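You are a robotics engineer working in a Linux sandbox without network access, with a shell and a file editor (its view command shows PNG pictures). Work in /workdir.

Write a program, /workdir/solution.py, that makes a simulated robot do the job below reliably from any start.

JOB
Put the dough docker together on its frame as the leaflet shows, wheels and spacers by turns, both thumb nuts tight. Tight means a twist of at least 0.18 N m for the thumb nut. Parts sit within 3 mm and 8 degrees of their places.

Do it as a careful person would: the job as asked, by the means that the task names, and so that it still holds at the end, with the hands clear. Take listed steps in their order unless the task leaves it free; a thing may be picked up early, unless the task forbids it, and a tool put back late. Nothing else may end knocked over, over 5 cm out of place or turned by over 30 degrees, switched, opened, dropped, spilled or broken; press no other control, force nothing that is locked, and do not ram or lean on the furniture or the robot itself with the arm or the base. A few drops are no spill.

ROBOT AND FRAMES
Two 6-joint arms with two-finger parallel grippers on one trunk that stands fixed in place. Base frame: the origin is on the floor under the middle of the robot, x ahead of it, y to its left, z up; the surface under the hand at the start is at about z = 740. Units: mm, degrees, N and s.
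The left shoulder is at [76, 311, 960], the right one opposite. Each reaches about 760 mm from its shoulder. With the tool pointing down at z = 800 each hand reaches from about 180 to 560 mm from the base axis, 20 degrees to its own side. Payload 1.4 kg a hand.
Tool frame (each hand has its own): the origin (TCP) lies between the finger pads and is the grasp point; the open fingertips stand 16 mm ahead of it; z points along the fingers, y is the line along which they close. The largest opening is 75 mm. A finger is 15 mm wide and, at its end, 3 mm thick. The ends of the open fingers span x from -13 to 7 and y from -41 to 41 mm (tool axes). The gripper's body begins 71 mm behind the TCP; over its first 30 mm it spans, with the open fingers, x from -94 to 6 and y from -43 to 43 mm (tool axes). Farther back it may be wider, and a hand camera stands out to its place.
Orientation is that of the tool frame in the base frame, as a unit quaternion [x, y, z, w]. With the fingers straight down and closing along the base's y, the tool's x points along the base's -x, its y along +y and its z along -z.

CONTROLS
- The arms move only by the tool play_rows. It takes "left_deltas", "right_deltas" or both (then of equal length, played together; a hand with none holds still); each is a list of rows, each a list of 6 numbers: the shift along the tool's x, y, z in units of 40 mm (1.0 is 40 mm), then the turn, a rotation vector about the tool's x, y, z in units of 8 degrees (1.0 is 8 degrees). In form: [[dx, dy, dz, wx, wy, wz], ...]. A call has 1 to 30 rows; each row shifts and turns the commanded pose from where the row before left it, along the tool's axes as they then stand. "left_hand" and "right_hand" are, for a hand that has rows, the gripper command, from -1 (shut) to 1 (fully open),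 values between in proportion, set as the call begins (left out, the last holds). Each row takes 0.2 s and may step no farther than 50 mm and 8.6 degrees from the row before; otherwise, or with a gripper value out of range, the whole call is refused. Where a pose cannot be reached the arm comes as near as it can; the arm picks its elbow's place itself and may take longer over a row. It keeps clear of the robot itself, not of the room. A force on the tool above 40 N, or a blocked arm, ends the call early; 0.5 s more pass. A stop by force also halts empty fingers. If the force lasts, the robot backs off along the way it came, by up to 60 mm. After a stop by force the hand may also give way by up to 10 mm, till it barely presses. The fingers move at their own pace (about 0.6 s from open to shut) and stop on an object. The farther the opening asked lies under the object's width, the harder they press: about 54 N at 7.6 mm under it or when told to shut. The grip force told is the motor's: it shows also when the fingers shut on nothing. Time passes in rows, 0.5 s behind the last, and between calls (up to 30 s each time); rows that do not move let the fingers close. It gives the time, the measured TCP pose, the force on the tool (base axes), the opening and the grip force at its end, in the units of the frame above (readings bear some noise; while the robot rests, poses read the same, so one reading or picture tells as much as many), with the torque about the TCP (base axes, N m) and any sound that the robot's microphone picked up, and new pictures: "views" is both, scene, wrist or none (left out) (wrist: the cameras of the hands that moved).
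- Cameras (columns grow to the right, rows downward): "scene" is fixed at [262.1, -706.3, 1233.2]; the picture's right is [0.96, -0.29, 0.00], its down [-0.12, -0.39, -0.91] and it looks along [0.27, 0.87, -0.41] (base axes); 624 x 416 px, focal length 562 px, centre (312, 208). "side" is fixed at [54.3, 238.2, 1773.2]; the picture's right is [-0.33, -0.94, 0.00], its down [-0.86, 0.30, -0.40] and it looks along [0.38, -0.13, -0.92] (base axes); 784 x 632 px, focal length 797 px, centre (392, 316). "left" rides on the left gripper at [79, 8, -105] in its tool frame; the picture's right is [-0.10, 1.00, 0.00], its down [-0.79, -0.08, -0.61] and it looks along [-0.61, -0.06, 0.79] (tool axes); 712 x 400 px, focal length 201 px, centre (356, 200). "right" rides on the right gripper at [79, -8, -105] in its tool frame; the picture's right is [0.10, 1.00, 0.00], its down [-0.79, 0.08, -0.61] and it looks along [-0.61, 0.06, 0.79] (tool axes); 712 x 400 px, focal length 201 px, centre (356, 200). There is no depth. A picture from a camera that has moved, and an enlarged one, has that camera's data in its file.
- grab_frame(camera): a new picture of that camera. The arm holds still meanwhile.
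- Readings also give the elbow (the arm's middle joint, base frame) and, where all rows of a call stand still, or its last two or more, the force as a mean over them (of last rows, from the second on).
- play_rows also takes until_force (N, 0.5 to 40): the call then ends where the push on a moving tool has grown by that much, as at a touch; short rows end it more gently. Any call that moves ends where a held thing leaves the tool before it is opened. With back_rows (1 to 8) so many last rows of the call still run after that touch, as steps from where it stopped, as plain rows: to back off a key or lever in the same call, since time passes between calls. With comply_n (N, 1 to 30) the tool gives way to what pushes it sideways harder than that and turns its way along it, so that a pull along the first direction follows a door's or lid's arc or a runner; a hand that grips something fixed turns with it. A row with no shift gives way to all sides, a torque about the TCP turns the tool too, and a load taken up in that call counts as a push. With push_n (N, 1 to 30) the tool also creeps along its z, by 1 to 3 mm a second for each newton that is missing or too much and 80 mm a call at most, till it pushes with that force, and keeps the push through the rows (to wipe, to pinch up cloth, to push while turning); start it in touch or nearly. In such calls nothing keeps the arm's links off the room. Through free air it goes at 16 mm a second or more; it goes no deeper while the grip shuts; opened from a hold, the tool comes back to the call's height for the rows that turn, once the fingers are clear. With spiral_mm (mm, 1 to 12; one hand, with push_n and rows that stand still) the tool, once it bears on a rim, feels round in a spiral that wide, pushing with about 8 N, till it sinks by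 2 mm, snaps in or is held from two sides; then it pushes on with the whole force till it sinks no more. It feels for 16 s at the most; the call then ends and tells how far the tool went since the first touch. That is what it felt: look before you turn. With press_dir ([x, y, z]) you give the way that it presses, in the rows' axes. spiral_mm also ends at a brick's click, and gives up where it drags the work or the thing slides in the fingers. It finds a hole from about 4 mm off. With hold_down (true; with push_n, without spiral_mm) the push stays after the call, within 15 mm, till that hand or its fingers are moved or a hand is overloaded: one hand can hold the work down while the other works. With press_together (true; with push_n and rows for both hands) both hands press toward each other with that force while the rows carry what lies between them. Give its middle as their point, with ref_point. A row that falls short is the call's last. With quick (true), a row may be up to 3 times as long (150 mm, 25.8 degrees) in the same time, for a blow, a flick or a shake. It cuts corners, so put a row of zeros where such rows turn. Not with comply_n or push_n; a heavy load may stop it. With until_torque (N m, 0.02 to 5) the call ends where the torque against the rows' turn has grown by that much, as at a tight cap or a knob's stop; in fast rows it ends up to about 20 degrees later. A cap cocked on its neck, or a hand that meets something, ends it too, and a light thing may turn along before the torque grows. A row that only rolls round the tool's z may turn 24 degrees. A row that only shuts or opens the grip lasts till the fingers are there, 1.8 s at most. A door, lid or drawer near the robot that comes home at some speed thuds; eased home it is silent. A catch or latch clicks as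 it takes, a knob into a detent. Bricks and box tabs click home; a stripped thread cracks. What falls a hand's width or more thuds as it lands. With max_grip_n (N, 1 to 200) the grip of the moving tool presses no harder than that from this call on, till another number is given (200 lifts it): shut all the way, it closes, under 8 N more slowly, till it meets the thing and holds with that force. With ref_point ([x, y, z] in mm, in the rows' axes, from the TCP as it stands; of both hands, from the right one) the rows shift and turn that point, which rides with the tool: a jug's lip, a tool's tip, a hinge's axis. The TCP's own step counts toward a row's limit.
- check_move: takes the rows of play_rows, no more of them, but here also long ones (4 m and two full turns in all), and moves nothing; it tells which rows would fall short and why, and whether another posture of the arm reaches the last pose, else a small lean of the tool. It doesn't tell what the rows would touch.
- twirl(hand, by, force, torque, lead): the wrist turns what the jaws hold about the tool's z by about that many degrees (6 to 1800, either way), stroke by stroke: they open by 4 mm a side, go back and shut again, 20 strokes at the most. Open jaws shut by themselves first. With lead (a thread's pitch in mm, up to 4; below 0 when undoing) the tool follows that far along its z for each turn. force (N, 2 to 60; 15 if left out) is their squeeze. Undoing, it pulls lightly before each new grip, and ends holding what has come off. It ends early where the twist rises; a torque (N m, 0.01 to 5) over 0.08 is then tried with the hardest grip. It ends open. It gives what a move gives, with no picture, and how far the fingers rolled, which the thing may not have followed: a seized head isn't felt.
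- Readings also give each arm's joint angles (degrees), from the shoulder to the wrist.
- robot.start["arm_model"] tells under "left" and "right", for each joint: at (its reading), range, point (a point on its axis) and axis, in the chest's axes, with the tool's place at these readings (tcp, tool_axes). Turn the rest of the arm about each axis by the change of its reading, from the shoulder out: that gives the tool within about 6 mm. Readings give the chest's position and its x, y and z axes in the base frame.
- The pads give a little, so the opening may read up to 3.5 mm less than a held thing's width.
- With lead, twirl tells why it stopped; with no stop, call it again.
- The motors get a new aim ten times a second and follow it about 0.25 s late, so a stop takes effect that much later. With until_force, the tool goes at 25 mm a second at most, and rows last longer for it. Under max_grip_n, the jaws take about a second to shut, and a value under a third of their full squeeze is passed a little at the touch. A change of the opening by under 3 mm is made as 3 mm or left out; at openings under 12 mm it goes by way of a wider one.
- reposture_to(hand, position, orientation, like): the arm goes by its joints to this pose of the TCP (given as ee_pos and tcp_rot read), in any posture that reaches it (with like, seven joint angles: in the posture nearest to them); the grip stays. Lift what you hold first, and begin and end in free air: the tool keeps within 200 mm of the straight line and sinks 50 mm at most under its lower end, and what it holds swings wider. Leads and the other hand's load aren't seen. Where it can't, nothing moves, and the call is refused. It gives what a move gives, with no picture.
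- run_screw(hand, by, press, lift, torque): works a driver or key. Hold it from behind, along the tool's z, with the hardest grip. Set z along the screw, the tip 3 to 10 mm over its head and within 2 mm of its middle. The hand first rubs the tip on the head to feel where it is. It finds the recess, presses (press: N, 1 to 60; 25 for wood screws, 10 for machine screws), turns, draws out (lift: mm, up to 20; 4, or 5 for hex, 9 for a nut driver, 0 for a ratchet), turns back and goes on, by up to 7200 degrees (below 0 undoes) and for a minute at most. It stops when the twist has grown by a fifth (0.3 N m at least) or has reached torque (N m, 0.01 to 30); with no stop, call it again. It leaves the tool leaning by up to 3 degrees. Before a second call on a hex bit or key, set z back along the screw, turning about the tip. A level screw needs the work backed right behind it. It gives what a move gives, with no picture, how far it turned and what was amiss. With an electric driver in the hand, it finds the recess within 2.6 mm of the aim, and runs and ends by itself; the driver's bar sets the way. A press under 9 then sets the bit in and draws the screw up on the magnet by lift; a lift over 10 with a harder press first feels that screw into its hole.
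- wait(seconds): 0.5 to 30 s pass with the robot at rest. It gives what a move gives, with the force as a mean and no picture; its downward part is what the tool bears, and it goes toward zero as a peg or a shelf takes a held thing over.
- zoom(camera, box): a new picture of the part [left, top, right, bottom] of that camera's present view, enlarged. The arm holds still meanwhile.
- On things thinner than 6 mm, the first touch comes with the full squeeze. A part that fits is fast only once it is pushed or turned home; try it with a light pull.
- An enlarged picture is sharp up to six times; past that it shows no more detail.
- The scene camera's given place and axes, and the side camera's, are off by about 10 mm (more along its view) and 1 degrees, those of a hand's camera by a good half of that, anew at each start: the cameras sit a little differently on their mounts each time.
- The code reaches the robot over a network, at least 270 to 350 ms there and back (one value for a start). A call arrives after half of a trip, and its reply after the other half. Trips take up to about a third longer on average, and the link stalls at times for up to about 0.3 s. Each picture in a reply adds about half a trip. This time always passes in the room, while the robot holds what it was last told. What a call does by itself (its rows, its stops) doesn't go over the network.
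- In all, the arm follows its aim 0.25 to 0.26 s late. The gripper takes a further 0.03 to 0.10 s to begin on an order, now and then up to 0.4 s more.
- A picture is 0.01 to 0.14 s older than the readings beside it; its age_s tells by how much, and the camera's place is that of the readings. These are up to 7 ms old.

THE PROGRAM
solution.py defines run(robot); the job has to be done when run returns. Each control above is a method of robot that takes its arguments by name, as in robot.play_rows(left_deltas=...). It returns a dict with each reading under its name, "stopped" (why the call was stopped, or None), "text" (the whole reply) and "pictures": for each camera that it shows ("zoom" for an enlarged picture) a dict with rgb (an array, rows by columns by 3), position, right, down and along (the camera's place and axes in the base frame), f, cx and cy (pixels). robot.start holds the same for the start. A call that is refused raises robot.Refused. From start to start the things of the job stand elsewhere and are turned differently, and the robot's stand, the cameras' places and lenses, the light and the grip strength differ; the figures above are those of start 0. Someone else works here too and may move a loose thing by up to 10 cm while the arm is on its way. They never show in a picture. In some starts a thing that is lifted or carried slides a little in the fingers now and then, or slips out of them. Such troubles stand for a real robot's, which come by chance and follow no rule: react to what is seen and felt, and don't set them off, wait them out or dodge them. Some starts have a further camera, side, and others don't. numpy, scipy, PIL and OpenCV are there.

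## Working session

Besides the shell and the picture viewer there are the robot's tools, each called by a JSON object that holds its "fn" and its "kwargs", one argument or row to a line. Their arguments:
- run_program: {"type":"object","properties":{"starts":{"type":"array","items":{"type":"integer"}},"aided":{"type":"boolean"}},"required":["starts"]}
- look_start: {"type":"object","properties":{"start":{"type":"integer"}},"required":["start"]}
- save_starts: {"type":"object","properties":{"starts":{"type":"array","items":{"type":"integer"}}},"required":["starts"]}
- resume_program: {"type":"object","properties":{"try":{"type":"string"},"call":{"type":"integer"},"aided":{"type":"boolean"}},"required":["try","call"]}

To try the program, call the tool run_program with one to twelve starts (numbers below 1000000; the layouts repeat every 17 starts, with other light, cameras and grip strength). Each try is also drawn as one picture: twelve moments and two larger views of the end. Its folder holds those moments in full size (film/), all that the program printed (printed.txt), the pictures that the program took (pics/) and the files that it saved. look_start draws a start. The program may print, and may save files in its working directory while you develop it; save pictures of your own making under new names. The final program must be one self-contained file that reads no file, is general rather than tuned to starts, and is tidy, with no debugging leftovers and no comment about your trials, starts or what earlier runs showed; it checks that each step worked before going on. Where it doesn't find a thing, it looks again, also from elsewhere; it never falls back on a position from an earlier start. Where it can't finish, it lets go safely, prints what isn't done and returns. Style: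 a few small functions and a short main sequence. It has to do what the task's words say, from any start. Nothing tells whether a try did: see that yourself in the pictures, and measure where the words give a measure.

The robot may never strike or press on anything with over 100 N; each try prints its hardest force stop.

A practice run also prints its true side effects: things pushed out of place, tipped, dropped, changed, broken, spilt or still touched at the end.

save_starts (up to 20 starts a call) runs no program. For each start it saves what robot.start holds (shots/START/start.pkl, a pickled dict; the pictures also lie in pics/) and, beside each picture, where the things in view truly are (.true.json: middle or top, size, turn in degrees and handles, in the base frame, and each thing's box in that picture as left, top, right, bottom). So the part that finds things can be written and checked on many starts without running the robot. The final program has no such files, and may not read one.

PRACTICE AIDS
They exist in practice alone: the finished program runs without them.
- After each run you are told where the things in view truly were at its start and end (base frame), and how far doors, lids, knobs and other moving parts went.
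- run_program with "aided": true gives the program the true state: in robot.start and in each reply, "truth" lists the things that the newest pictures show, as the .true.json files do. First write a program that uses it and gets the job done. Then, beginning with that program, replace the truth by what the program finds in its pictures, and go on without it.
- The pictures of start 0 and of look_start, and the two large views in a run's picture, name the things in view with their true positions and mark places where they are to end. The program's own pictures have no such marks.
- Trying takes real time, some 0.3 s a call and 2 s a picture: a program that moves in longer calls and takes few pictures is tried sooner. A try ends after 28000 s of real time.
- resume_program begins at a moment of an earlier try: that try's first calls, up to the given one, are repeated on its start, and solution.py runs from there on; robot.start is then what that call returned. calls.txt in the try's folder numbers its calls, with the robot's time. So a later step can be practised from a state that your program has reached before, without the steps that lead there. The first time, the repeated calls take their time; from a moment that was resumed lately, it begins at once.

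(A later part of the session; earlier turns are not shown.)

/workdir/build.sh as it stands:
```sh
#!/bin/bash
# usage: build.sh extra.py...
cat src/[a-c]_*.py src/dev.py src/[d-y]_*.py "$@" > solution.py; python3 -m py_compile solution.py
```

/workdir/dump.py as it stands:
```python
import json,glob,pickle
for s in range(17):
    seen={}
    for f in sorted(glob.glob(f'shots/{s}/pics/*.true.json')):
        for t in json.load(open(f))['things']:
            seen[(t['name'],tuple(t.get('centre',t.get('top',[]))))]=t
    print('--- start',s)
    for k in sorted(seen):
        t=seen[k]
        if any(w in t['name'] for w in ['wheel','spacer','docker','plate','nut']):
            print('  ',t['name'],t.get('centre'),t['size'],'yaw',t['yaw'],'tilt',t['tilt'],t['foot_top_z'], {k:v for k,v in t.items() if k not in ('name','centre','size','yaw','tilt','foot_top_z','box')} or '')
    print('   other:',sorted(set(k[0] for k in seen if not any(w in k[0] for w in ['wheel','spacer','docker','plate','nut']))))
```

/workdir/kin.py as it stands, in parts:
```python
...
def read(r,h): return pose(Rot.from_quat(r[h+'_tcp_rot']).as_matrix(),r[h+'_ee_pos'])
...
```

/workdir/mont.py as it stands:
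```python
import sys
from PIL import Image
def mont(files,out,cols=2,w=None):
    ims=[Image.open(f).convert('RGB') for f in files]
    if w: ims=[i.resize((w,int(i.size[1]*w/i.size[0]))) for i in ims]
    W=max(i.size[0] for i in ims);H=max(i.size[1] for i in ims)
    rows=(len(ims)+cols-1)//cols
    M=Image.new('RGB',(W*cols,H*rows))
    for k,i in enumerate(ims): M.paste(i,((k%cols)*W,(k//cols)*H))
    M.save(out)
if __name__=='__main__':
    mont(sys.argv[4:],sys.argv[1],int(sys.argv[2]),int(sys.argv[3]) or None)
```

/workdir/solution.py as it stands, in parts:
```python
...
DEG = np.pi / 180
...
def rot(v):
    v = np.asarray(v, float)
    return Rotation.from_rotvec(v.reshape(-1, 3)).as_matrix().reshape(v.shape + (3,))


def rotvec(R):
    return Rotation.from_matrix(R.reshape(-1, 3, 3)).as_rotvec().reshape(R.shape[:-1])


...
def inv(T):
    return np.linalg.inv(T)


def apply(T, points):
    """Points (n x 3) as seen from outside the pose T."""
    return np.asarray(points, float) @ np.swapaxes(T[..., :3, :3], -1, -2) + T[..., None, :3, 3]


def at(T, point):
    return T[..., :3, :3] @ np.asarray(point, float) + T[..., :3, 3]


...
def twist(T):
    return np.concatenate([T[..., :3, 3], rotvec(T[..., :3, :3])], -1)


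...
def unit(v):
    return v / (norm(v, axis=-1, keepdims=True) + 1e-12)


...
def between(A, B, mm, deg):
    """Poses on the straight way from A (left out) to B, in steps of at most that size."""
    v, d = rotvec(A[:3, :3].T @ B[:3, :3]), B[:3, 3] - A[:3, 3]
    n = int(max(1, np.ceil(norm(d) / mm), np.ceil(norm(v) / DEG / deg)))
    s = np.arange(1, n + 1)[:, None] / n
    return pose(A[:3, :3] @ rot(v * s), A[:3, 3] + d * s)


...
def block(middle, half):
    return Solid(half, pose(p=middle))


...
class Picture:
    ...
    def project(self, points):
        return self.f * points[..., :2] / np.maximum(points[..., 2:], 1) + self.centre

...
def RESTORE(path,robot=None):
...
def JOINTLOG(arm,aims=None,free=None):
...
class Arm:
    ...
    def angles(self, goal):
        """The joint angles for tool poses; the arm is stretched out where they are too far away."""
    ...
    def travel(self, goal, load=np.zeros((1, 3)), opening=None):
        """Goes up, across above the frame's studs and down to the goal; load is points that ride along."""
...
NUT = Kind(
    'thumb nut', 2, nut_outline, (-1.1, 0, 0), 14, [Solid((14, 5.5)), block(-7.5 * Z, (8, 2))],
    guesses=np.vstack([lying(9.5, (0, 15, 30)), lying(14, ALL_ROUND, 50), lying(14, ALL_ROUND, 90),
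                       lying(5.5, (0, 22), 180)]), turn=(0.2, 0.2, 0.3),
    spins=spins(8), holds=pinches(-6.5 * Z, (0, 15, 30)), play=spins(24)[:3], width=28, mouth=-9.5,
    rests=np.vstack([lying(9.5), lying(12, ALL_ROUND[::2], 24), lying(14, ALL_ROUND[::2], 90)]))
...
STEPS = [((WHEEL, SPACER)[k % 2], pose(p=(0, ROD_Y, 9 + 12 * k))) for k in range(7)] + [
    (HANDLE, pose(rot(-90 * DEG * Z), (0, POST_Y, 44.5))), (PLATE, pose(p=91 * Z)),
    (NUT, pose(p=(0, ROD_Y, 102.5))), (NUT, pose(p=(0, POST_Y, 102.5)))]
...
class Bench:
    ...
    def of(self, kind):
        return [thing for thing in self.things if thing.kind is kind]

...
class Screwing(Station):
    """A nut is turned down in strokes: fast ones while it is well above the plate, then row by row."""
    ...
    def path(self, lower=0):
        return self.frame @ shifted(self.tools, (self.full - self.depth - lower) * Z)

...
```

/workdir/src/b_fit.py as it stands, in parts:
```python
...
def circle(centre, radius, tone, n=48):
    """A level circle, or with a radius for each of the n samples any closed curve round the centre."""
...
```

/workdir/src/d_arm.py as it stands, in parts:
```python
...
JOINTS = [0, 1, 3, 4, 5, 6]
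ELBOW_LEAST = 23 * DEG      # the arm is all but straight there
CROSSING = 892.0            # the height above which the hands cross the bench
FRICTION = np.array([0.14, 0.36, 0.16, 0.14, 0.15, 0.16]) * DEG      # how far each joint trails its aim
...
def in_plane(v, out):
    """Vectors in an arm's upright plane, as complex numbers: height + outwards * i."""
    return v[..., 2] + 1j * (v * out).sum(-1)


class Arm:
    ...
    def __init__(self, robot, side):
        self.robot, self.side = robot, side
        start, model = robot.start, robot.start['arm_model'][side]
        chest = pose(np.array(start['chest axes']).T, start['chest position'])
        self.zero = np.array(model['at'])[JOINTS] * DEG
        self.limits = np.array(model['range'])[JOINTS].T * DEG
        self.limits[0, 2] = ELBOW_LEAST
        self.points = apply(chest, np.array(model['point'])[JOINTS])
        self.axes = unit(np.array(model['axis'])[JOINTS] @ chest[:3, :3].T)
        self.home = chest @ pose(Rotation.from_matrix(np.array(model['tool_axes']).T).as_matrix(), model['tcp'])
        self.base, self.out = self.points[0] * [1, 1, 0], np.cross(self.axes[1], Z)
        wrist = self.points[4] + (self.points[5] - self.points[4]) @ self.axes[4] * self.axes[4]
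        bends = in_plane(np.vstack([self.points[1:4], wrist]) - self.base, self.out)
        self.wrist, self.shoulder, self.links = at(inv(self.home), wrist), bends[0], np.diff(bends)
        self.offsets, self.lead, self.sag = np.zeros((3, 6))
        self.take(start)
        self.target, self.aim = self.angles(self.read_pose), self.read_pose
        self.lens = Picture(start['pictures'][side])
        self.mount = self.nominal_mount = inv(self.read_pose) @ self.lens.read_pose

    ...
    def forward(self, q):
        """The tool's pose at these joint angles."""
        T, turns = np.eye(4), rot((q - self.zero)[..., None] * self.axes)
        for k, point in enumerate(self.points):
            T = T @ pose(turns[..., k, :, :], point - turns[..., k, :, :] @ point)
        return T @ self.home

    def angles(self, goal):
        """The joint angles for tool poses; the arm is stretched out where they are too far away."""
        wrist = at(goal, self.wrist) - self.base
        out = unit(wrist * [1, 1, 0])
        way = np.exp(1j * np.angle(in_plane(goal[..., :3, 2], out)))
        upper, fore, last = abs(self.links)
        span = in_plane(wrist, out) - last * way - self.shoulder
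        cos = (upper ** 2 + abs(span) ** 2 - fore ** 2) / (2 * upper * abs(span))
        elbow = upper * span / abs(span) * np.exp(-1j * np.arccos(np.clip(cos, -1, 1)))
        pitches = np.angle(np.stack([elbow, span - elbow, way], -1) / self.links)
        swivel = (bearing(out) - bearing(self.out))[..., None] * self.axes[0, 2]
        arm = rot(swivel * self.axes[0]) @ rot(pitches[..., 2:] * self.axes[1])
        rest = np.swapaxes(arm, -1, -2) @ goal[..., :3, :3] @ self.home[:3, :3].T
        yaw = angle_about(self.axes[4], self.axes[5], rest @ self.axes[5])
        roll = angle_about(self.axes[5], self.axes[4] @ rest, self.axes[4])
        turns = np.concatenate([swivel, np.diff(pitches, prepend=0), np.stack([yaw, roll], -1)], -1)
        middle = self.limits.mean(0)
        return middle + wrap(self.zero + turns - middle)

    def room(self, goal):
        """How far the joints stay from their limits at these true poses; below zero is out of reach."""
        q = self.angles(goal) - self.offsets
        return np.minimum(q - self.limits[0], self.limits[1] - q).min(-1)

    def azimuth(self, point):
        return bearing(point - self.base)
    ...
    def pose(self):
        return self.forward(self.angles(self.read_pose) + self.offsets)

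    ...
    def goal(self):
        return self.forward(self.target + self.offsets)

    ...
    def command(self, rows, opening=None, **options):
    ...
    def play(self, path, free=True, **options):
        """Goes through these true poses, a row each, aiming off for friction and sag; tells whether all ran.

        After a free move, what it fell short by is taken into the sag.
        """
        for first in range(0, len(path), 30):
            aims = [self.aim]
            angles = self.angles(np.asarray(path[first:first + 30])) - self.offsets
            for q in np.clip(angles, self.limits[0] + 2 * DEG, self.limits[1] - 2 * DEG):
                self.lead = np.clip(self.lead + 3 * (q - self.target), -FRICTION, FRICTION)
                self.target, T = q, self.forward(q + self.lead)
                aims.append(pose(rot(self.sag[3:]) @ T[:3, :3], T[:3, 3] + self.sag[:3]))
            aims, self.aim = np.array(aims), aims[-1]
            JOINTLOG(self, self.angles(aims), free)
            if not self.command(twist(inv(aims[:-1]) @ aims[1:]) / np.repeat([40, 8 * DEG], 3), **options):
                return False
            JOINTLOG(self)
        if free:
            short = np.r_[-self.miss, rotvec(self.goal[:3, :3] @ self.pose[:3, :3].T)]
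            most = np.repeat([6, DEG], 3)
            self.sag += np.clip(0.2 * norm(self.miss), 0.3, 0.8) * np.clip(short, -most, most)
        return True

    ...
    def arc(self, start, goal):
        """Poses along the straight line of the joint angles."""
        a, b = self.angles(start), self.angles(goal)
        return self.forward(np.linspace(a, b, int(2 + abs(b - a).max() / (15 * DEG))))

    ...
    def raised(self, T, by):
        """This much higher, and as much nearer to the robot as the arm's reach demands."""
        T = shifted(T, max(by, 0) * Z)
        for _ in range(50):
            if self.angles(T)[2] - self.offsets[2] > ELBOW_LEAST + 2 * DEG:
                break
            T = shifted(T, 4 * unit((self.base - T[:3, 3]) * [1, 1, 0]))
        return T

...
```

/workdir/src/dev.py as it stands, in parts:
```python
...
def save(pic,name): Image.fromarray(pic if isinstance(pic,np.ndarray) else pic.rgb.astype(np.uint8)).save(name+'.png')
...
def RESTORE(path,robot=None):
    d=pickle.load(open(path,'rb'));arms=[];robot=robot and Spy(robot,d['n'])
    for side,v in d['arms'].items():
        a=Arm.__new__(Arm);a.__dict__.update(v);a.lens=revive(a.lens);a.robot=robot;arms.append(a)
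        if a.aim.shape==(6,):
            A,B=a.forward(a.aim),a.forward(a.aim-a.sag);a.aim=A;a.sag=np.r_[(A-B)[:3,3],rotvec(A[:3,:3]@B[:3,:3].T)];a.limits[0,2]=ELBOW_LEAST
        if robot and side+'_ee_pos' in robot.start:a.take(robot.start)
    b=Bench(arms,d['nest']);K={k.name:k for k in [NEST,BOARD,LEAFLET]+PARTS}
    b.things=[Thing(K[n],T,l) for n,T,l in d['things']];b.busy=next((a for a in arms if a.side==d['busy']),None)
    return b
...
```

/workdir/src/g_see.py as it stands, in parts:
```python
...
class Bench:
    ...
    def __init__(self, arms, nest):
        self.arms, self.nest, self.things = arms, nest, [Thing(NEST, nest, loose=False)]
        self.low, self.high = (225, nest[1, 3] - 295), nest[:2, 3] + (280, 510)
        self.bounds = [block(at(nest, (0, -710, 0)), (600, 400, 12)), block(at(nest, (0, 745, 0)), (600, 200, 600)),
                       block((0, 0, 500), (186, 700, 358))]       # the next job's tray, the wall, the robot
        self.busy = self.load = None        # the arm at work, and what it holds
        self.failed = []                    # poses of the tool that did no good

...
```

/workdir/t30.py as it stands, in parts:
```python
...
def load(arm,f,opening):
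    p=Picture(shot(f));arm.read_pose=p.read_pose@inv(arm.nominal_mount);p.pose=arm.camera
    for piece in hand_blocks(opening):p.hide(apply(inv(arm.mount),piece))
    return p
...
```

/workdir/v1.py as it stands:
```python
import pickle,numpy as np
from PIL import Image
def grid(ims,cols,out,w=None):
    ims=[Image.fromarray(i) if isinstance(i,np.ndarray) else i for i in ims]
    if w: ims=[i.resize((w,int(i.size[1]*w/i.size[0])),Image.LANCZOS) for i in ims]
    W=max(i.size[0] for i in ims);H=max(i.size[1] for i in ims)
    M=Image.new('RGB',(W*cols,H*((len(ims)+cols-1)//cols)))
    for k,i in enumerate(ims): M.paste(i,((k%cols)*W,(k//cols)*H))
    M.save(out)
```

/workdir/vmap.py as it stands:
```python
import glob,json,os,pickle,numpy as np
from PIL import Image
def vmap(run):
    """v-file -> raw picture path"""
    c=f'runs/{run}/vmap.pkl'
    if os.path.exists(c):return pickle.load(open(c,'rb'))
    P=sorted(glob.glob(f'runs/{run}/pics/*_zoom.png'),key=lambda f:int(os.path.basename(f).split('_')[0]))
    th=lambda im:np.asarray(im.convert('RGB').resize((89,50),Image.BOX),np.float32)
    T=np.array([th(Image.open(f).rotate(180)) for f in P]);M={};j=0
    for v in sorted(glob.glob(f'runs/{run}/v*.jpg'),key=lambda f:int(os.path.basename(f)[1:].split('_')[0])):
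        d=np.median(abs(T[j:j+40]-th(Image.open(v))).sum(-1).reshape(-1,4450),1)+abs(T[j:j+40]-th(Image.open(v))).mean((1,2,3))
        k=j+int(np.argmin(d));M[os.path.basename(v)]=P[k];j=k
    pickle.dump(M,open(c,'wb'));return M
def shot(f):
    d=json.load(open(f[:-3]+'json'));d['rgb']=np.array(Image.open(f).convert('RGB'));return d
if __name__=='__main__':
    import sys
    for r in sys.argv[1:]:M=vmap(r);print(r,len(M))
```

```bash
cd /workdir && python3 - <<'EOF'
import pickle,numpy as np,cv2
from PIL import Image
ims=[]
for s,ny in((4,-60),(0,40),(9,-10),(7,-60)):
    st=pickle.load(open(f'shots/{s}/start.pkl','rb'))
    p=st['pictures']['scene'];im=np.ascontiguousarray(p['rgb'][...,:3]);A=np.array([p['right'],p['down'],p['along']])
    for dy,c in((500,(0,255,0)),(545,(255,0,0)),(600,(0,0,255))):
        for x in range(250,900,20):
            q=A@(np.array([x,ny+dy,740])-p['position']);cv2.circle(im,(int(p['f']*q[0]/q[2]+p['cx']),int(p['f']*q[1]/q[2]+p['cy'])),1,c,-1)
    ims.append(im[60:290])
Image.fromarray(np.vstack([np.hstack(ims[:2]),np.hstack(ims[2:])])).save('a.png')
EOF
```

```text
(no output)
```

View /workdir/a.png

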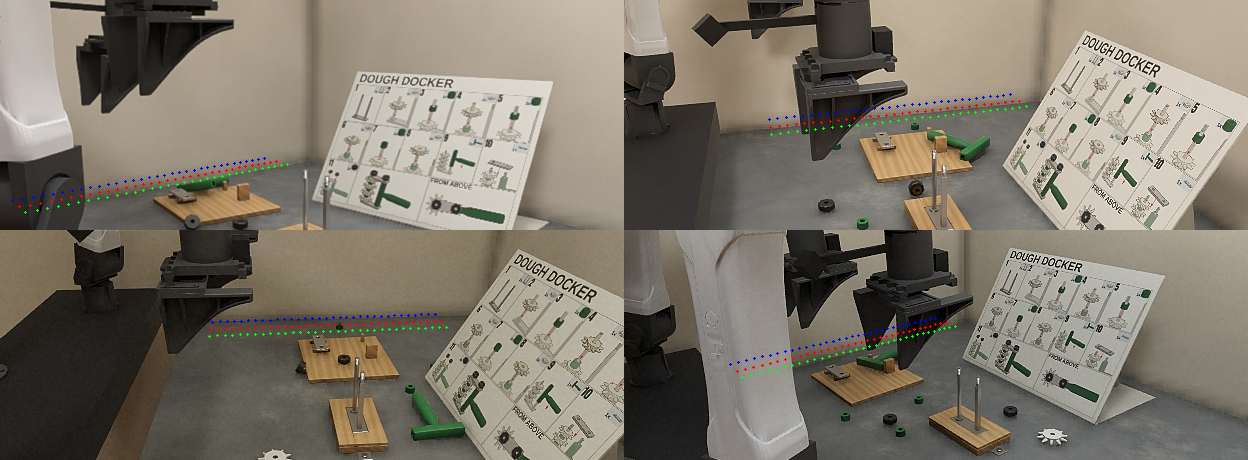

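```bash
cd /workdir && ./build.sh && cat > t31.py <<'EOF'
exec(open('solution.py').read())
from vmap import *
ims=[]
for run,v in(('027_start4','v129_id_handl.jpg'),('027_start4','v122_id_handl.jpg'),('027_start1','v150_id_side .jpg'),('027_start7',None)):
    b=RESTORE(f'runs/{run}/cp_survey.pkl');arm=b.arms[0];M=vmap(run)
    if v is None:v=[k for k in M if 'id_handl' in k][1]
    p=Picture(shot(M[v]));arm.read_pose=p.read_pose@inv(arm.nominal_mount);p.pose=arm.camera;im=p.rgb.astype(np.uint8).copy()
    for dy,c in((525,(0,255,0)),(545,(255,0,0)),(565,(0,0,255))):
        q=apply(inv(p.pose)@b.nest,[(x,dy,-19) for x in range(-300,400,10)])
        for u in p.project(q[q[:,2]>10]):cv2.circle(im,tuple(u.astype(int)),1,c,-1)
    ims.append(im[::-1,::-1])
Image.fromarray(np.vstack([np.hstack(ims[:2]),np.hstack(ims[2:])])).save('a.png')
EOF
python3 t31.py
```

```text
(no output)
```

View /workdir/a.png

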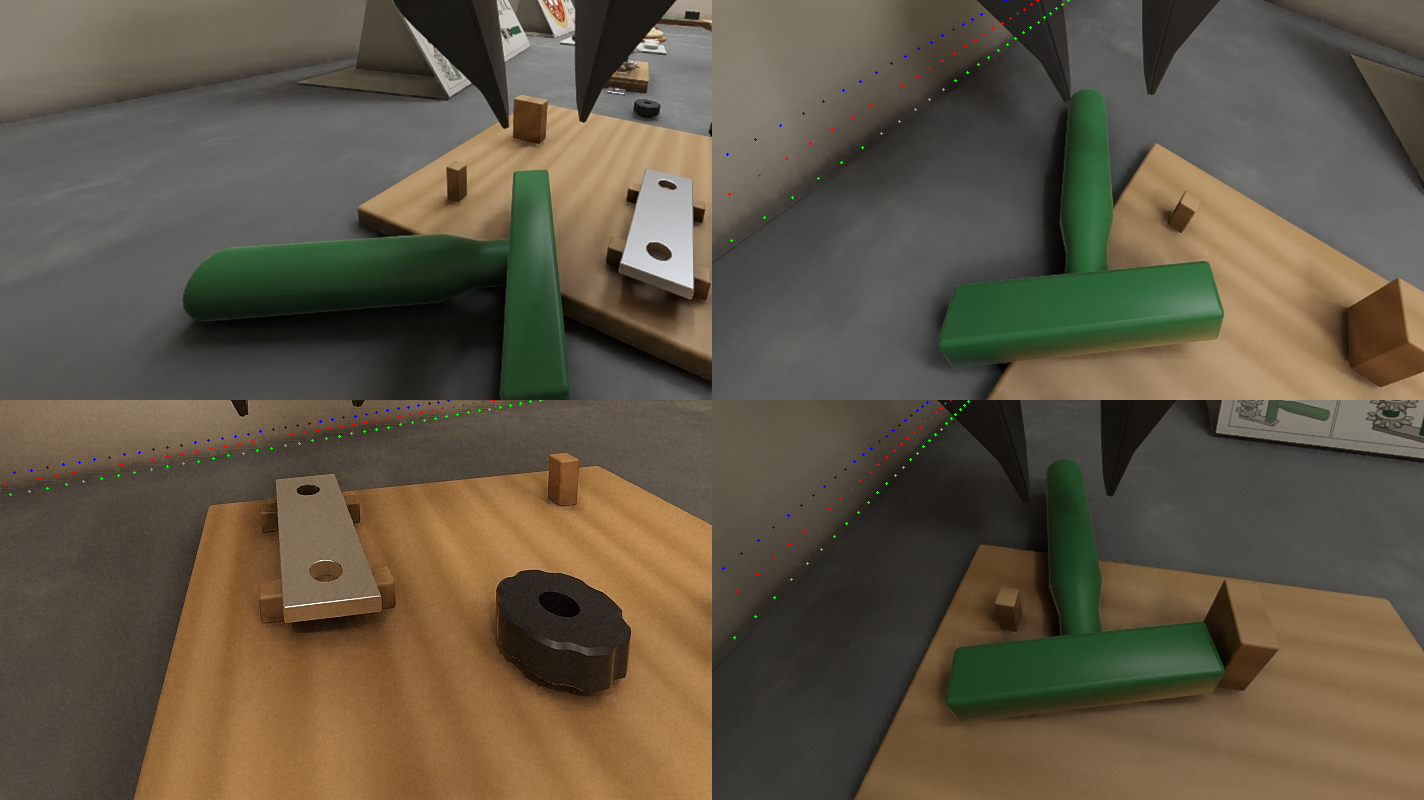

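```bash
cd /workdir && cat > t32.py <<'EOF'
exec(open('solution.py').read())
DBG=print;JOINTLOG=lambda *a:None
b=RESTORE('runs/027_start2/cp_latched9.pkl')
th=[t for t in b.of(NUT) if not t.loose][0];seat=STEPS[10][1]
w=Screwing(b,th,seat);a=w.arm
def cmd(rows,*x,**k):
    print(np.c_[norm(rows[:,:3],axis=1)*40,norm(rows[:,3:],axis=1)*8].T.round(1));return True
a.command=cmd
pl=a.play
def play(path,**k):
    print(np.degrees(a.angles(np.array(path))-a.offsets).round(1));return pl(path,**k)
a.play=play
a.travel(w.path(-25)[0])
EOF
python3 t32.py; tail -3 runs/027_start15/log.txt; tail -12 runs/027_start15/printed.txt | cut -c1-160
```

```text
  sweep left 17
  sweep right 17
[[ 43.5  48.3  57.2  35.8 102.6  17.3]
 [ 43.5  48.3  57.2  35.8 102.6  17.3]
 [ 44.5  50.6  53.2  39.5 107.6  23.7]
 [ 45.5  53.9  47.3  44.7 112.2  30.4]
 [ 46.4  56.   43.5  48.3 117.2  36.7]
 [ 47.4  59.5  37.   54.  121.9  43.4]
 [ 48.4  61.2  34.2  56.8 126.8  49.7]
 [ 49.3  64.9  27.5  62.5 131.5  56.5]
 [ 49.2  71.4  14.6  69.  131.4  56.4]]
[[ 1.5  0.3  8.9  2.4  0.5  0.5  1.5  1.5 60.4]
 [ 0.2  0.   6.9  6.9  6.6  6.6  6.4  6.4 10.6]]
view right (-12, 230, 1030, 0) ['spacer']
view left (14, 330, 1020, 20) ['spacer']
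view left (-38, 430, 1000, 18) ['spacer']
           ~~~~~~~~~~~~^^^^^^^^^^^^^^^^^^^^^^^^^^^^^^^^^^^^^^^^^^^^^^^^^^^^^^^^^^^^^^^^^^^^^^^^^^^
  File "solution.py", line 670, in command
    self.take(self.robot.play_rows(**{self.side + '_deltas': np.round(rows, 6).tolist()}, **options))
              ~~~~~~~~~~~~~~~~~~~~^^^^^^^^^^^^^^^^^^^^^^^^^^^^^^^^^^^^^^^^^^^^^^^^^^^^^^^^^^^^^^^^^^
  File "solution.py", line 498, in f
    x=getattr(s.r,k)(**kw);s.n+=1;s.t=x.get('time',s.t)
           ~~~~~~~~~~~~^^
Refused: row 9 steps farther than a row can; nothing moved
```

```bash
cd /workdir && cp -r src src_027 && python3 - <<'EOF'
s=open('src/d_arm.py').read()
def rep(a,b):
    global s
    assert s.count(a)==1,a
    s=s.replace(a,b)
rep("ELBOW_LEAST = 23 * DEG      # the arm is all but straight there","ELBOW_LEAST = 30 * DEG      # the arm is all but straight there")
rep("        self.limits[0, 2] = ELBOW_LEAST\n","")
rep('''    def angles(self, goal):
        """The joint angles for tool poses; the arm is stretched out where they are too far away."""
        wrist = at(goal, self.wrist) - self.base
        out = unit(wrist * [1, 1, 0])
        way = np.exp(1j * np.angle(in_plane(goal[..., :3, 2], out)))
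        upper, fore, last = abs(self.links)
        span = in_plane(wrist, out) - last * way - self.shoulder
''','''    def stretch(self, goal):
        """For tool poses: the way outwards, the last link's direction, and the span of upper arm and forearm."""
        wrist = at(goal, self.wrist) - self.base
        out = unit(wrist * [1, 1, 0])
        way = np.exp(1j * np.angle(in_plane(goal[..., :3, 2], out)))
        return out, way, in_plane(wrist, out) - abs(self.links[2]) * way - self.shoulder

    @property
    def longest(self):
        return abs(self.links[0] + self.links[1] * np.exp(1j * (ELBOW_LEAST + self.offsets[2] - self.zero[2])))

    def slack(self, goal):
        """How much farther than these true poses the arm could reach."""
        return self.longest - abs(self.stretch(goal)[2])

    def angles(self, goal, longest=np.inf):
        """The joint angles for tool poses, or for the nearest ones with a span no longer than this."""
        out, way, span = self.stretch(goal)
        upper, fore, _ = abs(self.links)
        span = span * np.minimum(1, longest / abs(span))
''')
rep('''        q = self.angles(goal) - self.offsets
        return np.minimum(q - self.limits[0], self.limits[1] - q).min(-1)
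''','''        q = self.angles(goal) - self.offsets
        joints = np.minimum(q - self.limits[0], self.limits[1] - q).min(-1)
        return np.minimum(joints, (2.5 + self.slack(goal) / 2) * DEG)
''')
a=s.index("        for first in range(0, len(path), 30):");b=s.index("        return True\n\n    def move")
s=s[:a]+'''        aims, angles = [self.aim], self.angles(np.asarray(path), self.longest) - self.offsets
        for q in np.clip(angles, self.limits[0] + 2 * DEG, self.limits[1] - 2 * DEG):
            self.lead = np.clip(self.lead + 3 * (q - self.target), -FRICTION, FRICTION)
            self.target, T = q, self.forward(q + self.lead)
            aims += list(between(aims[-1], pose(rot(self.sag[3:]) @ T[:3, :3], T[:3, 3] + self.sag[:3]), 48, 8.4))
        aims, self.aim = np.array(aims), aims[-1]
        rows = twist(inv(aims[:-1]) @ aims[1:]) / np.repeat([40, 8 * DEG], 3)
        JOINTLOG(self, self.angles(aims), free)
        if not all(self.command(rows[first:first + 30], **options) for first in range(0, len(rows), 30)):
            return False
        JOINTLOG(self)
        if free:
            short = np.r_[-self.miss, rotvec(self.goal[:3, :3] @ self.pose[:3, :3].T)]
            most = np.repeat([6, DEG], 3)
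            self.sag += np.clip(0.2 * norm(self.miss), 0.3, 0.8) * np.clip(short, -most, most)
            self.sag = np.clip(self.sag, -2 * most, 2 * most)
'''+s[b:]
rep('''        for _ in range(50):
            if self.angles(T)[2] - self.offsets[2] > ELBOW_LEAST + 2 * DEG:
                break
''','''        for _ in range(50):
            if self.slack(T) > 0:
                break
''')
rep("        a, b = self.angles(start), self.angles(goal)\n","        a, b = self.angles(np.array([start, goal]), self.longest)\n")
open('src/d_arm.py','w').write(s)
s=open('src/g_see.py').read()
rep("block(at(nest, (0, 745, 0)), (600, 200, 600))","block(at(nest, (0, 710, 0)), (600, 200, 600))")
open('src/g_see.py','w').write(s)
s=open('src/dev.py').read()
rep("a.sag=np.r_[(A-B)[:3,3],rotvec(A[:3,:3]@B[:3,:3].T)];a.limits[0,2]=ELBOW_LEAST","a.sag=np.r_[(A-B)[:3,3],rotvec(A[:3,:3]@B[:3,:3].T)]\n        a.limits[0,2]=2*DEG")
open('src/dev.py','w').write(s)
EOF
./build.sh; cat t18.py; python3 - <<'EOF'
exec(open('/workdir/solution.py').read())
b=RESTORE('/workdir/runs/027_start2/cp_latched9.pkl');a=b.arms[0]
print(abs(a.links),a.longest,np.degrees(a.zero[2]+np.angle(a.links[0]/a.links[1])),np.degrees(a.offsets))
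EOF
```

```text
from t10 import *
import sys
def describe_old(b,p):
    if not np.isfinite(p.cost):return '%s@%d,%d INF'%(p.thing.kind.name[:2],*p.thing.place[:2])
    G=p.thing.pose@p.spin@p.hold;z=G[:3,2];x=-G[:3,0]
    return '%s@%d,%d %s c%.1f t%d h%d%s'%(p.thing.kind.name[:2],*p.thing.place[:2],p.arm.side[0],p.cost,np.degrees(np.arcsin(-G[2,0])),np.degrees(wrap(bearing(np.cross(G[:3,1],Z))-p.arm.azimuth(G[:3,3]))),'' if p.rest is None else ' ->%d,%d y%d T%d'%(*p.rest[:2,3],np.degrees(bearing(p.rest[:3,0])),np.degrees(np.arccos(p.rest[2,2]))))
if __name__=='__main__':
  for f in sorted(glob.glob(f'runs/{sys.argv[1]}/cp_survey.pkl')):
    b=RESTORE(f);out=[];t0=time.time()
    for kind,seat in STEPS:
        loose=[t for t in b.of(kind) if t.loose]
        if not loose:out.append('missing');continue
        for k in range(3):
            p=min((plan(b,t,seat) for t in loose),key=lambda p:p.cost);out.append(describe(b,p))
            if p.rest is None:break
            p.thing.pose=p.rest if not .7<p.rest[2,2]<.99 else pose(p=[*p.rest[:2,3],740-kind.mouth])
        p.thing.pose=b.nest@seat;p.thing.loose=False
    print(f.split('/')[1],' | '.join(out),'%.0fs'%(time.time()-t0),flush=True)
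[264.01 252.23  73.97] 511.04976680038146 13.736776066742626 [ 0.28  0.48  0.   -0.1  -0.11 -1.3 ]
```

```bash
cd /workdir && sed -i 's/ELBOW_LEAST = 30/ELBOW_LEAST = 29/' src/d_arm.py && ./build.sh && cat t10.py | head -40; ls runs/*/cp_survey.pkl | tr '\n' ' '; (python3 t18.py '012_start*' > p1.txt & python3 t18.py '027_start*' > p2.txt; wait); cat p1.txt p2.txt
```

```text
from solution import *
from v1 import grid
import json,glob
def true_things(s):
    seen={}
    for f in sorted(glob.glob(f'/workdir/shots/{s}/pics/*.true.json')):
        for t in json.load(open(f))['things']: seen[(t['name'],tuple(t.get('centre',t.get('top',[]))))]=t
    return list(seen.values())
if __name__=='__main__':
  for s in (0,1,9,13):
    st=pickle.load(open(f'runs/007_start{s}/state.pkl','rb'));tt=true_things(s);nest=st['nest'];ims=[]
    for e in [e for e in pickle.load(open(f'runs/007_start{s}/log.pkl','rb')) if e['kind']=='survey']:
        p=revive(e['pic'])
        for b in hand_blocks(75):p.hide(apply(inv(st['arms'][e['side']]['mount']),b))
        ims.append((p.rgb*(.6+.4*p.free[...,None])+40*(1-p.free[...,None])).astype(np.uint8)[::-1,::-1])
        if len(ims) not in(1,2,3,5,7):continue
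        out=[]
        for k in [NEST,BOARD]+PARTS:
            P,sc=patches(p,k,(230,nest[1,3]-290),(nest[0,3]+250,nest[1,3]+500))
            c=np.array([t['centre'] for t in tt if k.name in t['name']]).reshape(-1,3)
            out.append(k.name[:3]+' '+' '.join(('%d'%(x*100))+('*' if len(c) and norm((c-q)[:,:2],axis=1).min()<max(22,k.radius*.6) else '') for q,x in list(zip(P,sc))[:7]))
        print(s,len(ims),' | '.join(out))
    if s==13:grid(ims[:2],2,'a.png')
runs/012_start0/cp_survey.pkl runs/012_start1/cp_survey.pkl runs/012_start10/cp_survey.pkl runs/012_start12/cp_survey.pkl runs/012_start13/cp_survey.pkl runs/012_start14/cp_survey.pkl runs/012_start15/cp_survey.pkl runs/012_start16/cp_survey.pkl runs/012_start9/cp_survey.pkl runs/013_start11/cp_survey.pkl runs/013_start2/cp_survey.pkl runs/013_start3/cp_survey.pkl runs/013_start7/cp_survey.pkl runs/019_start14/cp_survey.pkl runs/019_start5/cp_survey.pkl runs/019_start6/cp_survey.pkl runs/019_start8/cp_survey.pkl runs/027_start1/cp_survey.pkl runs/027_start12/cp_survey.pkl runs/027_start14/cp_survey.pkl runs/027_start2/cp_survey.pkl runs/027_start3/cp_survey.pkl runs/027_start4/cp_survey.pkl runs/027_start6/cp_survey.pkl runs/027_start7/cp_survey.pkl runs/027_start8/cp_survey.pkl 012_start0 wh@289,-38 l c1.3 t38 h-48 | sp@572,472 l c2.0 t38 h-4 | wh@416,-136 l c1.3 t37 h1 | sp@385,84 l c2.0 t38 h-45 | wh@590,-168 r c2.0 t42 h-8 | sp@384,413 l c2.2 t37 h-65 | wh@593,-62 r c1.8 t43 h8 | ha@653,284 l c6.4 t46 h37 ->301,-17 y29 T89 | ha@301,-17 l c2.3 t-8 h74 | si@480,376 l c2.3 t37 h80 | th@335,154 l c2.0 t37 h-66 | th@495,165 INF 25s
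012_start1 wh@553,-250 r c1.4 t37 h-15 | sp@426,-4 r c2.1 t37 h-37 | wh@374,-152 l c1.4 t37 h7 | sp@298,-46 r c2.1 t38 h58 | wh@468,-253 r c1.5 t37 h-32 | sp@617,257 l c2.5 t37 h41 | wh@619,-2 l c1.8 t42 h1 | ha@538,382 l c7.1 t13 h65 ->378,-79 y-149 T89 | ha@378,-79 l c2.8 t25 h-93 | si@386,314 l c2.9 t42 h76 | th@428,254 l c2.1 t37 h-60 | th@313,237 INF 20s
012_start10 wh@379,-120 l c1.4 t37 h14 | sp@287,210 r c2.2 t38 h12 | wh@581,-235 r c1.5 t37 h16 | sp@576,359 l c2.2 t37 h2 | wh@468,-247 r c1.5 t37 h-44 | sp@616,45 l c2.9 t37 h32 | wh@638,-86 r c1.7 t37 h-3 | ha@563,57 l c6.7 t45 h-4 ->321,-14 y29 T89 | ha@321,-14 l c2.2 t16 h72 | si@517,265 l c3.5 t42 h-83 | th@353,186 r c2.0 t41 h18 | th@541,175 l c2.3 t42 h-4 18s
012_start12 wh@349,-39 l c1.3 t37 h27 | sp@438,68 l c2.0 t38 h-35 | wh@390,-163 l c1.3 t37 h6 | sp@468,-101 l c2.1 t38 h1 | wh@609,-66 r c2.0 t42 h6 | sp@599,44 l c2.6 t43 h-44 | wh@726,-166 r c3.8 t50 h8 | ha@309,210 l c2.0 t-11 h-19 | si@522,355 l c2.3 t37 h73 | th@573,209 l c1.9 t37 h8 | th@394,338 l c2.0 t37 h-64 12s
012_start13 wh@535,-281 r c1.5 t38 h-26 | sp@437,-20 r c2.1 t38 h-39 | wh@570,-191 r c1.5 t37 h-4 | sp@517,393 l c2.2 t38 h33 | wh@406,-170 r c1.5 t37 h-60 | sp@629,35 INF | wh@606,-72 r c1.5 t37 h27 | ha@617,58 l c6.6 t43 h-7 ->261,49 y-30 T89 | ha@261,49 l c2.2 t16 h17 | si@474,283 l c3.1 t43 h-86 | th@413,73 r c2.0 t37 h-12 | th@533,155 l c2.3 t42 h1 22s
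012_start14 wh@588,-267 r c1.5 t37 h5 | sp@333,123 r c2.1 t37 h18 | wh@470,-174 r c1.5 t37 h-37 | sp@594,-190 r c2.2 t37 h-6 | wh@419,-267 r c1.5 t37 h-57 | sp@417,24 r c2.5 t38 h-39 | wh@616,-103 r c1.4 t37 h2 | ha@444,65 r c6.2 t43 h-50 ->315,93 y0 T89 | ha@315,93 l c2.3 t16 h33 | si@509,304 l c2.8 t43 h88 | th@558,269 l c2.0 t37 h0 | th@310,285 l c2.4 t37 h-70 19s
012_start15 wh@572,-261 r c1.4 t38 h-10 | sp@548,-198 r c2.1 t39 h-29 | wh@445,-182 r c1.5 t37 h-47 | sp@521,69 l c2.2 t39 h4 | wh@450,-267 r c1.5 t38 h-50 | missing | wh@631,-181 r c1.4 t37 h-6 | ha@623,5 l c7.2 t30 h32 ->362,-8 y-120 T89 | ha@362,-8 l c2.4 t24 h-67 | si@368,304 l c3.6 t43 h86 | th@388,68 r c1.9 t38 h19 | th@441,112 r c1.9 t38 h-1 19s
012_start16 wh@384,-132 l c1.4 t37 h4 | sp@583,189 l c2.2 t38 h-3 | wh@526,-215 r c1.5 t37 h26 | sp@598,336 l c2.2 t38 h6 | wh@332,-234 r c1.6 t37 h-66 | sp@573,12 INF | wh@621,-117 r c1.5 t37 h-6 | ha@598,-12 l c8.1 t-29 h119 ->261,-16 y29 T89 | ha@261,-16 l c2.3 t16 h78 | si@385,235 l c3.0 t43 h-77 | th@360,-61 r c2.0 t37 h-55 | th@502,48 r c2.6 t32 h-17 20s
012_start9 wh@403,-97 l c1.5 t38 h-4 | sp@579,438 l c2.3 t38 h0 | wh@329,-190 l c1.5 t38 h5 | sp@672,108 l c2.6 t44 h12 | wh@523,-154 r c1.9 t43 h-29 | sp@751,203 INF | wh@538,-236 r c1.7 t43 h-26 | ha@674,-43 INF | si@514,305 l c4.5 t46 h-88 | th@557,221 l c2.1 t37 h0 | th@461,203 l c3.2 t43 h-49 10s
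027_start1 wh@553,-249 r c1.4 t37 h-15 | sp@426,-4 r c2.1 t37 h-24 | wh@468,-252 r c1.5 t37 h-32 | sp@298,-46 r c2.1 t38 h58 | wh@374,-152 l c1.5 t37 h7 | sp@616,257 l c2.5 t37 h34 | wh@619,-2 l c1.8 t42 h1 | ha@538,382 l c7.1 t13 h65 ->378,-80 y-149 T89 | ha@378,-80 l c2.8 t25 h-93 | si@386,313 l c2.9 t42 h76 | th@428,254 l c2.1 t37 h-60 | th@313,237 INF 22s
027_start12 wh@349,-39 l c1.3 t37 h27 | sp@438,68 l c2.0 t38 h-43 | wh@390,-164 l c1.3 t37 h6 | sp@468,-101 l c2.1 t38 h0 | wh@610,-66 r c2.0 t42 h6 | sp@599,44 l c2.5 t38 h-34 | wh@726,-166 r c3.7 t50 h8 | ha@308,209 l c2.0 t-11 h-19 | si@522,358 l c2.3 t37 h73 | th@573,209 l c1.9 t37 h8 | th@394,338 l c2.0 t37 h-64 12s
027_start14 wh@586,-269 r c1.5 t37 h5 | sp@333,122 r c2.1 t37 h18 | wh@468,-175 r c1.5 t37 h-37 | sp@593,-190 r c2.1 t37 h3 | wh@417,-268 r c1.5 t37 h-58 | sp@417,23 r c2.3 t38 h-42 | wh@619,-103 r c1.5 t37 h2 | ha@444,64 r c6.2 t40 h-50 ->315,93 y0 T89 | ha@315,93 l c2.3 t16 h33 | si@510,303 l c2.8 t43 h88 | th@559,267 l c2.0 t37 h0 | th@310,284 l c2.4 t37 h-70 20s
027_start2 wh@378,-116 l c1.4 t37 h7 | sp@510,-260 r c2.1 t37 h-35 | wh@592,-298 r c1.5 t37 h13 | sp@399,-183 r c2.2 t38 h56 | wh@431,-289 r c1.5 t37 h-41 | sp@601,21 l c2.6 t42 h-2 | wh@634,-155 r c1.4 t37 h4 | ha@384,59 l c6.2 t39 h37 ->301,-38 y-30 T89 | ha@301,-38 l c2.4 t25 h21 | si@510,291 l c3.3 t43 h86 | th@555,216 l c2.1 t37 h0 | th@347,298 l c2.5 t43 h67 19s
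027_start3 wh@335,-157 l c1.4 t37 h4 | sp@420,23 r c2.1 t37 h33 | wh@537,-196 r c1.5 t37 h22 | sp@616,-163 r c2.2 t37 h1 | wh@598,-277 r c1.5 t37 h-11 | sp@640,-206 r c2.4 t37 h-8 | wh@415,-161 r c1.4 t38 h59 | ha@613,62 l c6.3 t45 h0 ->321,-16 y29 T89 | ha@321,-16 l c2.2 t16 h72 | si@496,291 l c3.1 t44 h84 | th@518,212 l c2.1 t37 h5 | th@485,25 INF 22s
027_start4 wh@432,-147 l c1.7 t42 h8 | sp@478,-42 r c2.4 t37 h-16 | wh@543,-263 r c1.8 t42 h-3 | sp@390,11 r c2.4 t37 h32 | wh@688,-263 r c2.0 t42 h-3 | sp@427,-36 r c2.5 t37 h-36 | wh@683,-162 r c2.0 t42 h-3 | ha@550,355 l c6.4 t12 h-63 ->301,120 y-30 T89 | ha@301,120 l c2.2 t16 h5 | si@499,322 l c6.2 t51 h83 | th@443,167 l c2.2 t-8 h-88 | th@512,119 r c2.3 t42 h2 18s
027_start6 wh@404,-131 l c1.4 t37 h6 | sp@414,-60 r c2.1 t37 h41 | wh@523,-259 r c1.5 t38 h-31 | sp@568,6 l c3.4 t43 h-60 | wh@326,-261 r c1.6 t37 h-59 | sp@671,-39 r c4.1 t46 h22 | wh@631,-114 r c1.5 t37 h15 | ha@481,204 l c3.0 t16 h71 | si@451,265 l c3.0 t43 h-84 | th@427,75 r c2.0 t37 h5 | th@484,175 l c2.4 t42 h-33 12s
027_start7 wh@378,-118 l c1.5 t37 h1 | sp@416,23 r c2.2 t37 h33 | wh@461,-236 r c1.6 t37 h41 | sp@364,143 r c2.2 t38 h4 | wh@361,-286 r c1.6 t37 h-67 | sp@518,109 l c2.4 t38 h-7 | wh@623,-164 r c1.5 t37 h-4 | ha@524,319 l c2.5 t24 h10 | si@438,330 l c3.7 t46 h86 | th@423,72 r c2.0 t37 h-10 | th@623,-50 r c2.7 t43 h47 12s
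027_start8 wh@534,-275 r c1.4 t37 h16 | sp@412,58 r c2.1 t37 h14 | wh@352,-84 l c1.4 t37 h21 | sp@437,-91 r c2.1 t37 h46 | wh@412,-211 r c1.5 t37 h65 | sp@636,239 l c2.5 t37 h-9 | wh@603,-25 l c2.0 t42 h-25 | ha@414,152 l c6.5 t10 h-74 ->362,30 y-120 T89 | ha@362,30 l c2.5 t24 h-70 | si@364,279 l c4.0 t42 h92 | th@378,196 r c2.1 t38 h9 | th@412,247 l c2.4 t42 h-53 20s
```

```bash
cd /workdir && python3 dump.py | awk '/start (0|1|9|13|16|15|10)$/{f=1;print;next} /start/{f=0} f' | grep -vE "wheel|plate|frame|nest|olive|mozz|mush|pizza|leaflet" | cut -c1-130 | grep -E "start|spacer|handle|nut|board"; python3 mont.py a.png 2 712 runs/012_start9/v*id_handl* runs/012_start9/v*id_space* runs/012_start0/v*id_thumb* | head -3; ls runs/012_start9/v*id_handl* runs/012_start9/v*id_space* runs/012_start0/v*id_thumb* runs/012_start1/v*id_thumb*
```

```text
--- start 0
   docker handle [624.0, 320.0, 761.0] [128.0, 23.0, 89.0] yaw 126.0 tilt 87 [747.0, 775.0] 
   spacer ring [390.0, 78.0, 746.0] [19.0, 18.0, 12.0] yaw 87.0 tilt 0 [740.0, 752.0] 
   spacer ring [390.0, 405.0, 746.0] [19.0, 18.0, 12.0] yaw -1.0 tilt 0 [740.0, 752.0] 
   spacer ring [580.0, 465.0, 746.0] [19.0, 18.0, 12.0] yaw -176.0 tilt 0 [740.0, 752.0] 
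   thumb nut [340.0, 148.0, 747.0] [28.0, 27.0, 15.0] yaw -34.0 tilt 0 [740.0, 755.0] 
   thumb nut [501.0, 156.0, 753.0] [28.0, 27.0, 15.0] yaw 176.0 tilt 90 [734.0, 772.0] 
--- start 1
   docker handle [526.0, 334.0, 763.0] [128.0, 23.0, 89.0] yaw -111.0 tilt 90 [738.0, 788.0] 
   spacer ring [304.0, -47.0, 746.0] [19.0, 18.0, 12.0] yaw 149.0 tilt 0 [740.0, 752.0] 
   spacer ring [433.0, -5.0, 746.0] [19.0, 18.0, 12.0] yaw 70.0 tilt 0 [740.0, 752.0] 
   spacer ring [624.0, 259.0, 746.0] [19.0, 18.0, 12.0] yaw 94.0 tilt 0 [740.0, 752.0] 
   thumb nut [320.0, 237.0, 752.0] [28.0, 27.0, 15.0] yaw -128.0 tilt 45 [733.0, 771.0] 
   thumb nut [434.0, 254.0, 757.0] [28.0, 27.0, 15.0] yaw 144.0 tilt 0 [750.0, 765.0] 
--- start 9
   docker handle [689.0, 10.0, 751.0] [128.0, 23.0, 89.0] yaw 92.0 tilt 87 [738.0, 765.0] 
   spacer ring [589.0, 441.0, 746.0] [19.0, 18.0, 12.0] yaw 177.0 tilt 0 [740.0, 752.0] 
   spacer ring [685.0, 111.0, 746.0] [19.0, 18.0, 12.0] yaw -82.0 tilt 0 [740.0, 752.0] 
   spacer ring [765.0, 206.0, 746.0] [19.0, 18.0, 12.0] yaw -82.0 tilt 0 [740.0, 752.0] 
   thumb nut [475.0, 204.0, 753.0] [28.0, 27.0, 15.0] yaw -128.0 tilt 56 [733.0, 773.0] 
   thumb nut [568.0, 224.0, 757.0] [28.0, 27.0, 15.0] yaw -113.0 tilt 0 [750.0, 765.0] 
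--- start 10
   docker handle [591.0, 90.0, 760.0] [128.0, 23.0, 89.0] yaw 58.0 tilt 90 [738.0, 782.0] 
   spacer ring [289.0, 212.0, 746.0] [19.0, 18.0, 12.0] yaw 174.0 tilt 0 [740.0, 752.0] 
   spacer ring [580.0, 347.0, 746.0] [19.0, 18.0, 12.0] yaw -32.0 tilt 0 [740.0, 752.0] 
   spacer ring [616.0, 31.0, 746.0] [19.0, 18.0, 12.0] yaw -141.0 tilt 0 [740.0, 752.0] 
   thumb nut [355.0, 187.0, 747.0] [28.0, 27.0, 15.0] yaw -46.0 tilt 0 [740.0, 755.0] 
   thumb nut [542.0, 164.0, 757.0] [28.0, 27.0, 15.0] yaw -5.0 tilt 0 [750.0, 765.0] 
--- start 13
   docker handle [647.0, 93.0, 755.0] [128.0, 23.0, 89.0] yaw 57.0 tilt 79 [731.0, 778.0] 
   spacer ring [435.0, -28.0, 746.0] [19.0, 18.0, 12.0] yaw 176.0 tilt 0 [740.0, 752.0] 
   spacer ring [523.0, 383.0, 746.0] [19.0, 18.0, 12.0] yaw -99.0 tilt 0 [740.0, 752.0] 
   spacer ring [634.0, 28.0, 746.0] [19.0, 18.0, 12.0] yaw -44.0 tilt 0 [740.0, 752.0] 
   thumb nut [413.0, 67.0, 747.0] [28.0, 27.0, 15.0] yaw -131.0 tilt 0 [740.0, 755.0] 
   thumb nut [535.0, 146.0, 757.0] [28.0, 27.0, 15.0] yaw -92.0 tilt 0 [750.0, 765.0] 
--- start 15
   docker handle [634.0, -46.0, 760.0] [128.0, 23.0, 89.0] yaw -85.0 tilt 90 [738.0, 783.0] 
   spacer ring [522.0, 72.0, 746.0] [19.0, 18.0, 12.0] yaw -177.0 tilt 0 [740.0, 752.0] 
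   spacer ring [555.0, -200.0, 746.0] [19.0, 18.0, 12.0] yaw -178.0 tilt 0 [740.0, 752.0] 
   spacer ring [636.0, -74.0, 746.0] [19.0, 18.0, 12.0] yaw -141.0 tilt 0 [740.0, 752.0] 
   thumb nut [389.0, 70.0, 747.0] [28.0, 27.0, 15.0] yaw -52.0 tilt 0 [740.0, 755.0] 
   thumb nut [441.0, 115.0, 747.0] [28.0, 27.0, 15.0] yaw -179.0 tilt 0 [740.0, 755.0] 
--- start 16
   docker handle [602.0, 28.0, 751.0] [128.0, 23.0, 89.0] yaw 95.0 tilt 87 [738.0, 765.0] 
   spacer ring [586.0, -8.0, 746.0] [19.0, 18.0, 12.0] yaw -153.0 tilt 0 [740.0, 752.0] 
   spacer ring [590.0, 181.0, 746.0] [19.0, 18.0, 12.0] yaw 129.0 tilt 0 [740.0, 752.0] 
   spacer ring [608.0, 328.0, 746.0] [19.0, 18.0, 12.0] yaw -133.0 tilt 0 [740.0, 752.0] 
   thumb nut [363.0, -68.0, 747.0] [28.0, 27.0, 15.0] yaw -152.0 tilt 0 [740.0, 755.0] 
   thumb nut [507.0, 40.0, 749.0] [28.0, 27.0, 15.0] yaw -176.0 tilt 14 [738.0, 760.0] 
runs/012_start0/v014_id_thumb.jpg
runs/012_start0/v015_id_thumb.jpg
runs/012_start1/v013_id_thumb.jpg
runs/012_start1/v014_id_thumb.jpg
runs/012_start1/v015_id_thumb.jpg
runs/012_start9/v005_id_handl.jpg
runs/012_start9/v010_id_space.jpg
runs/012_start9/v011_id_space.jpg
runs/012_start9/v012_id_space.jpg
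```

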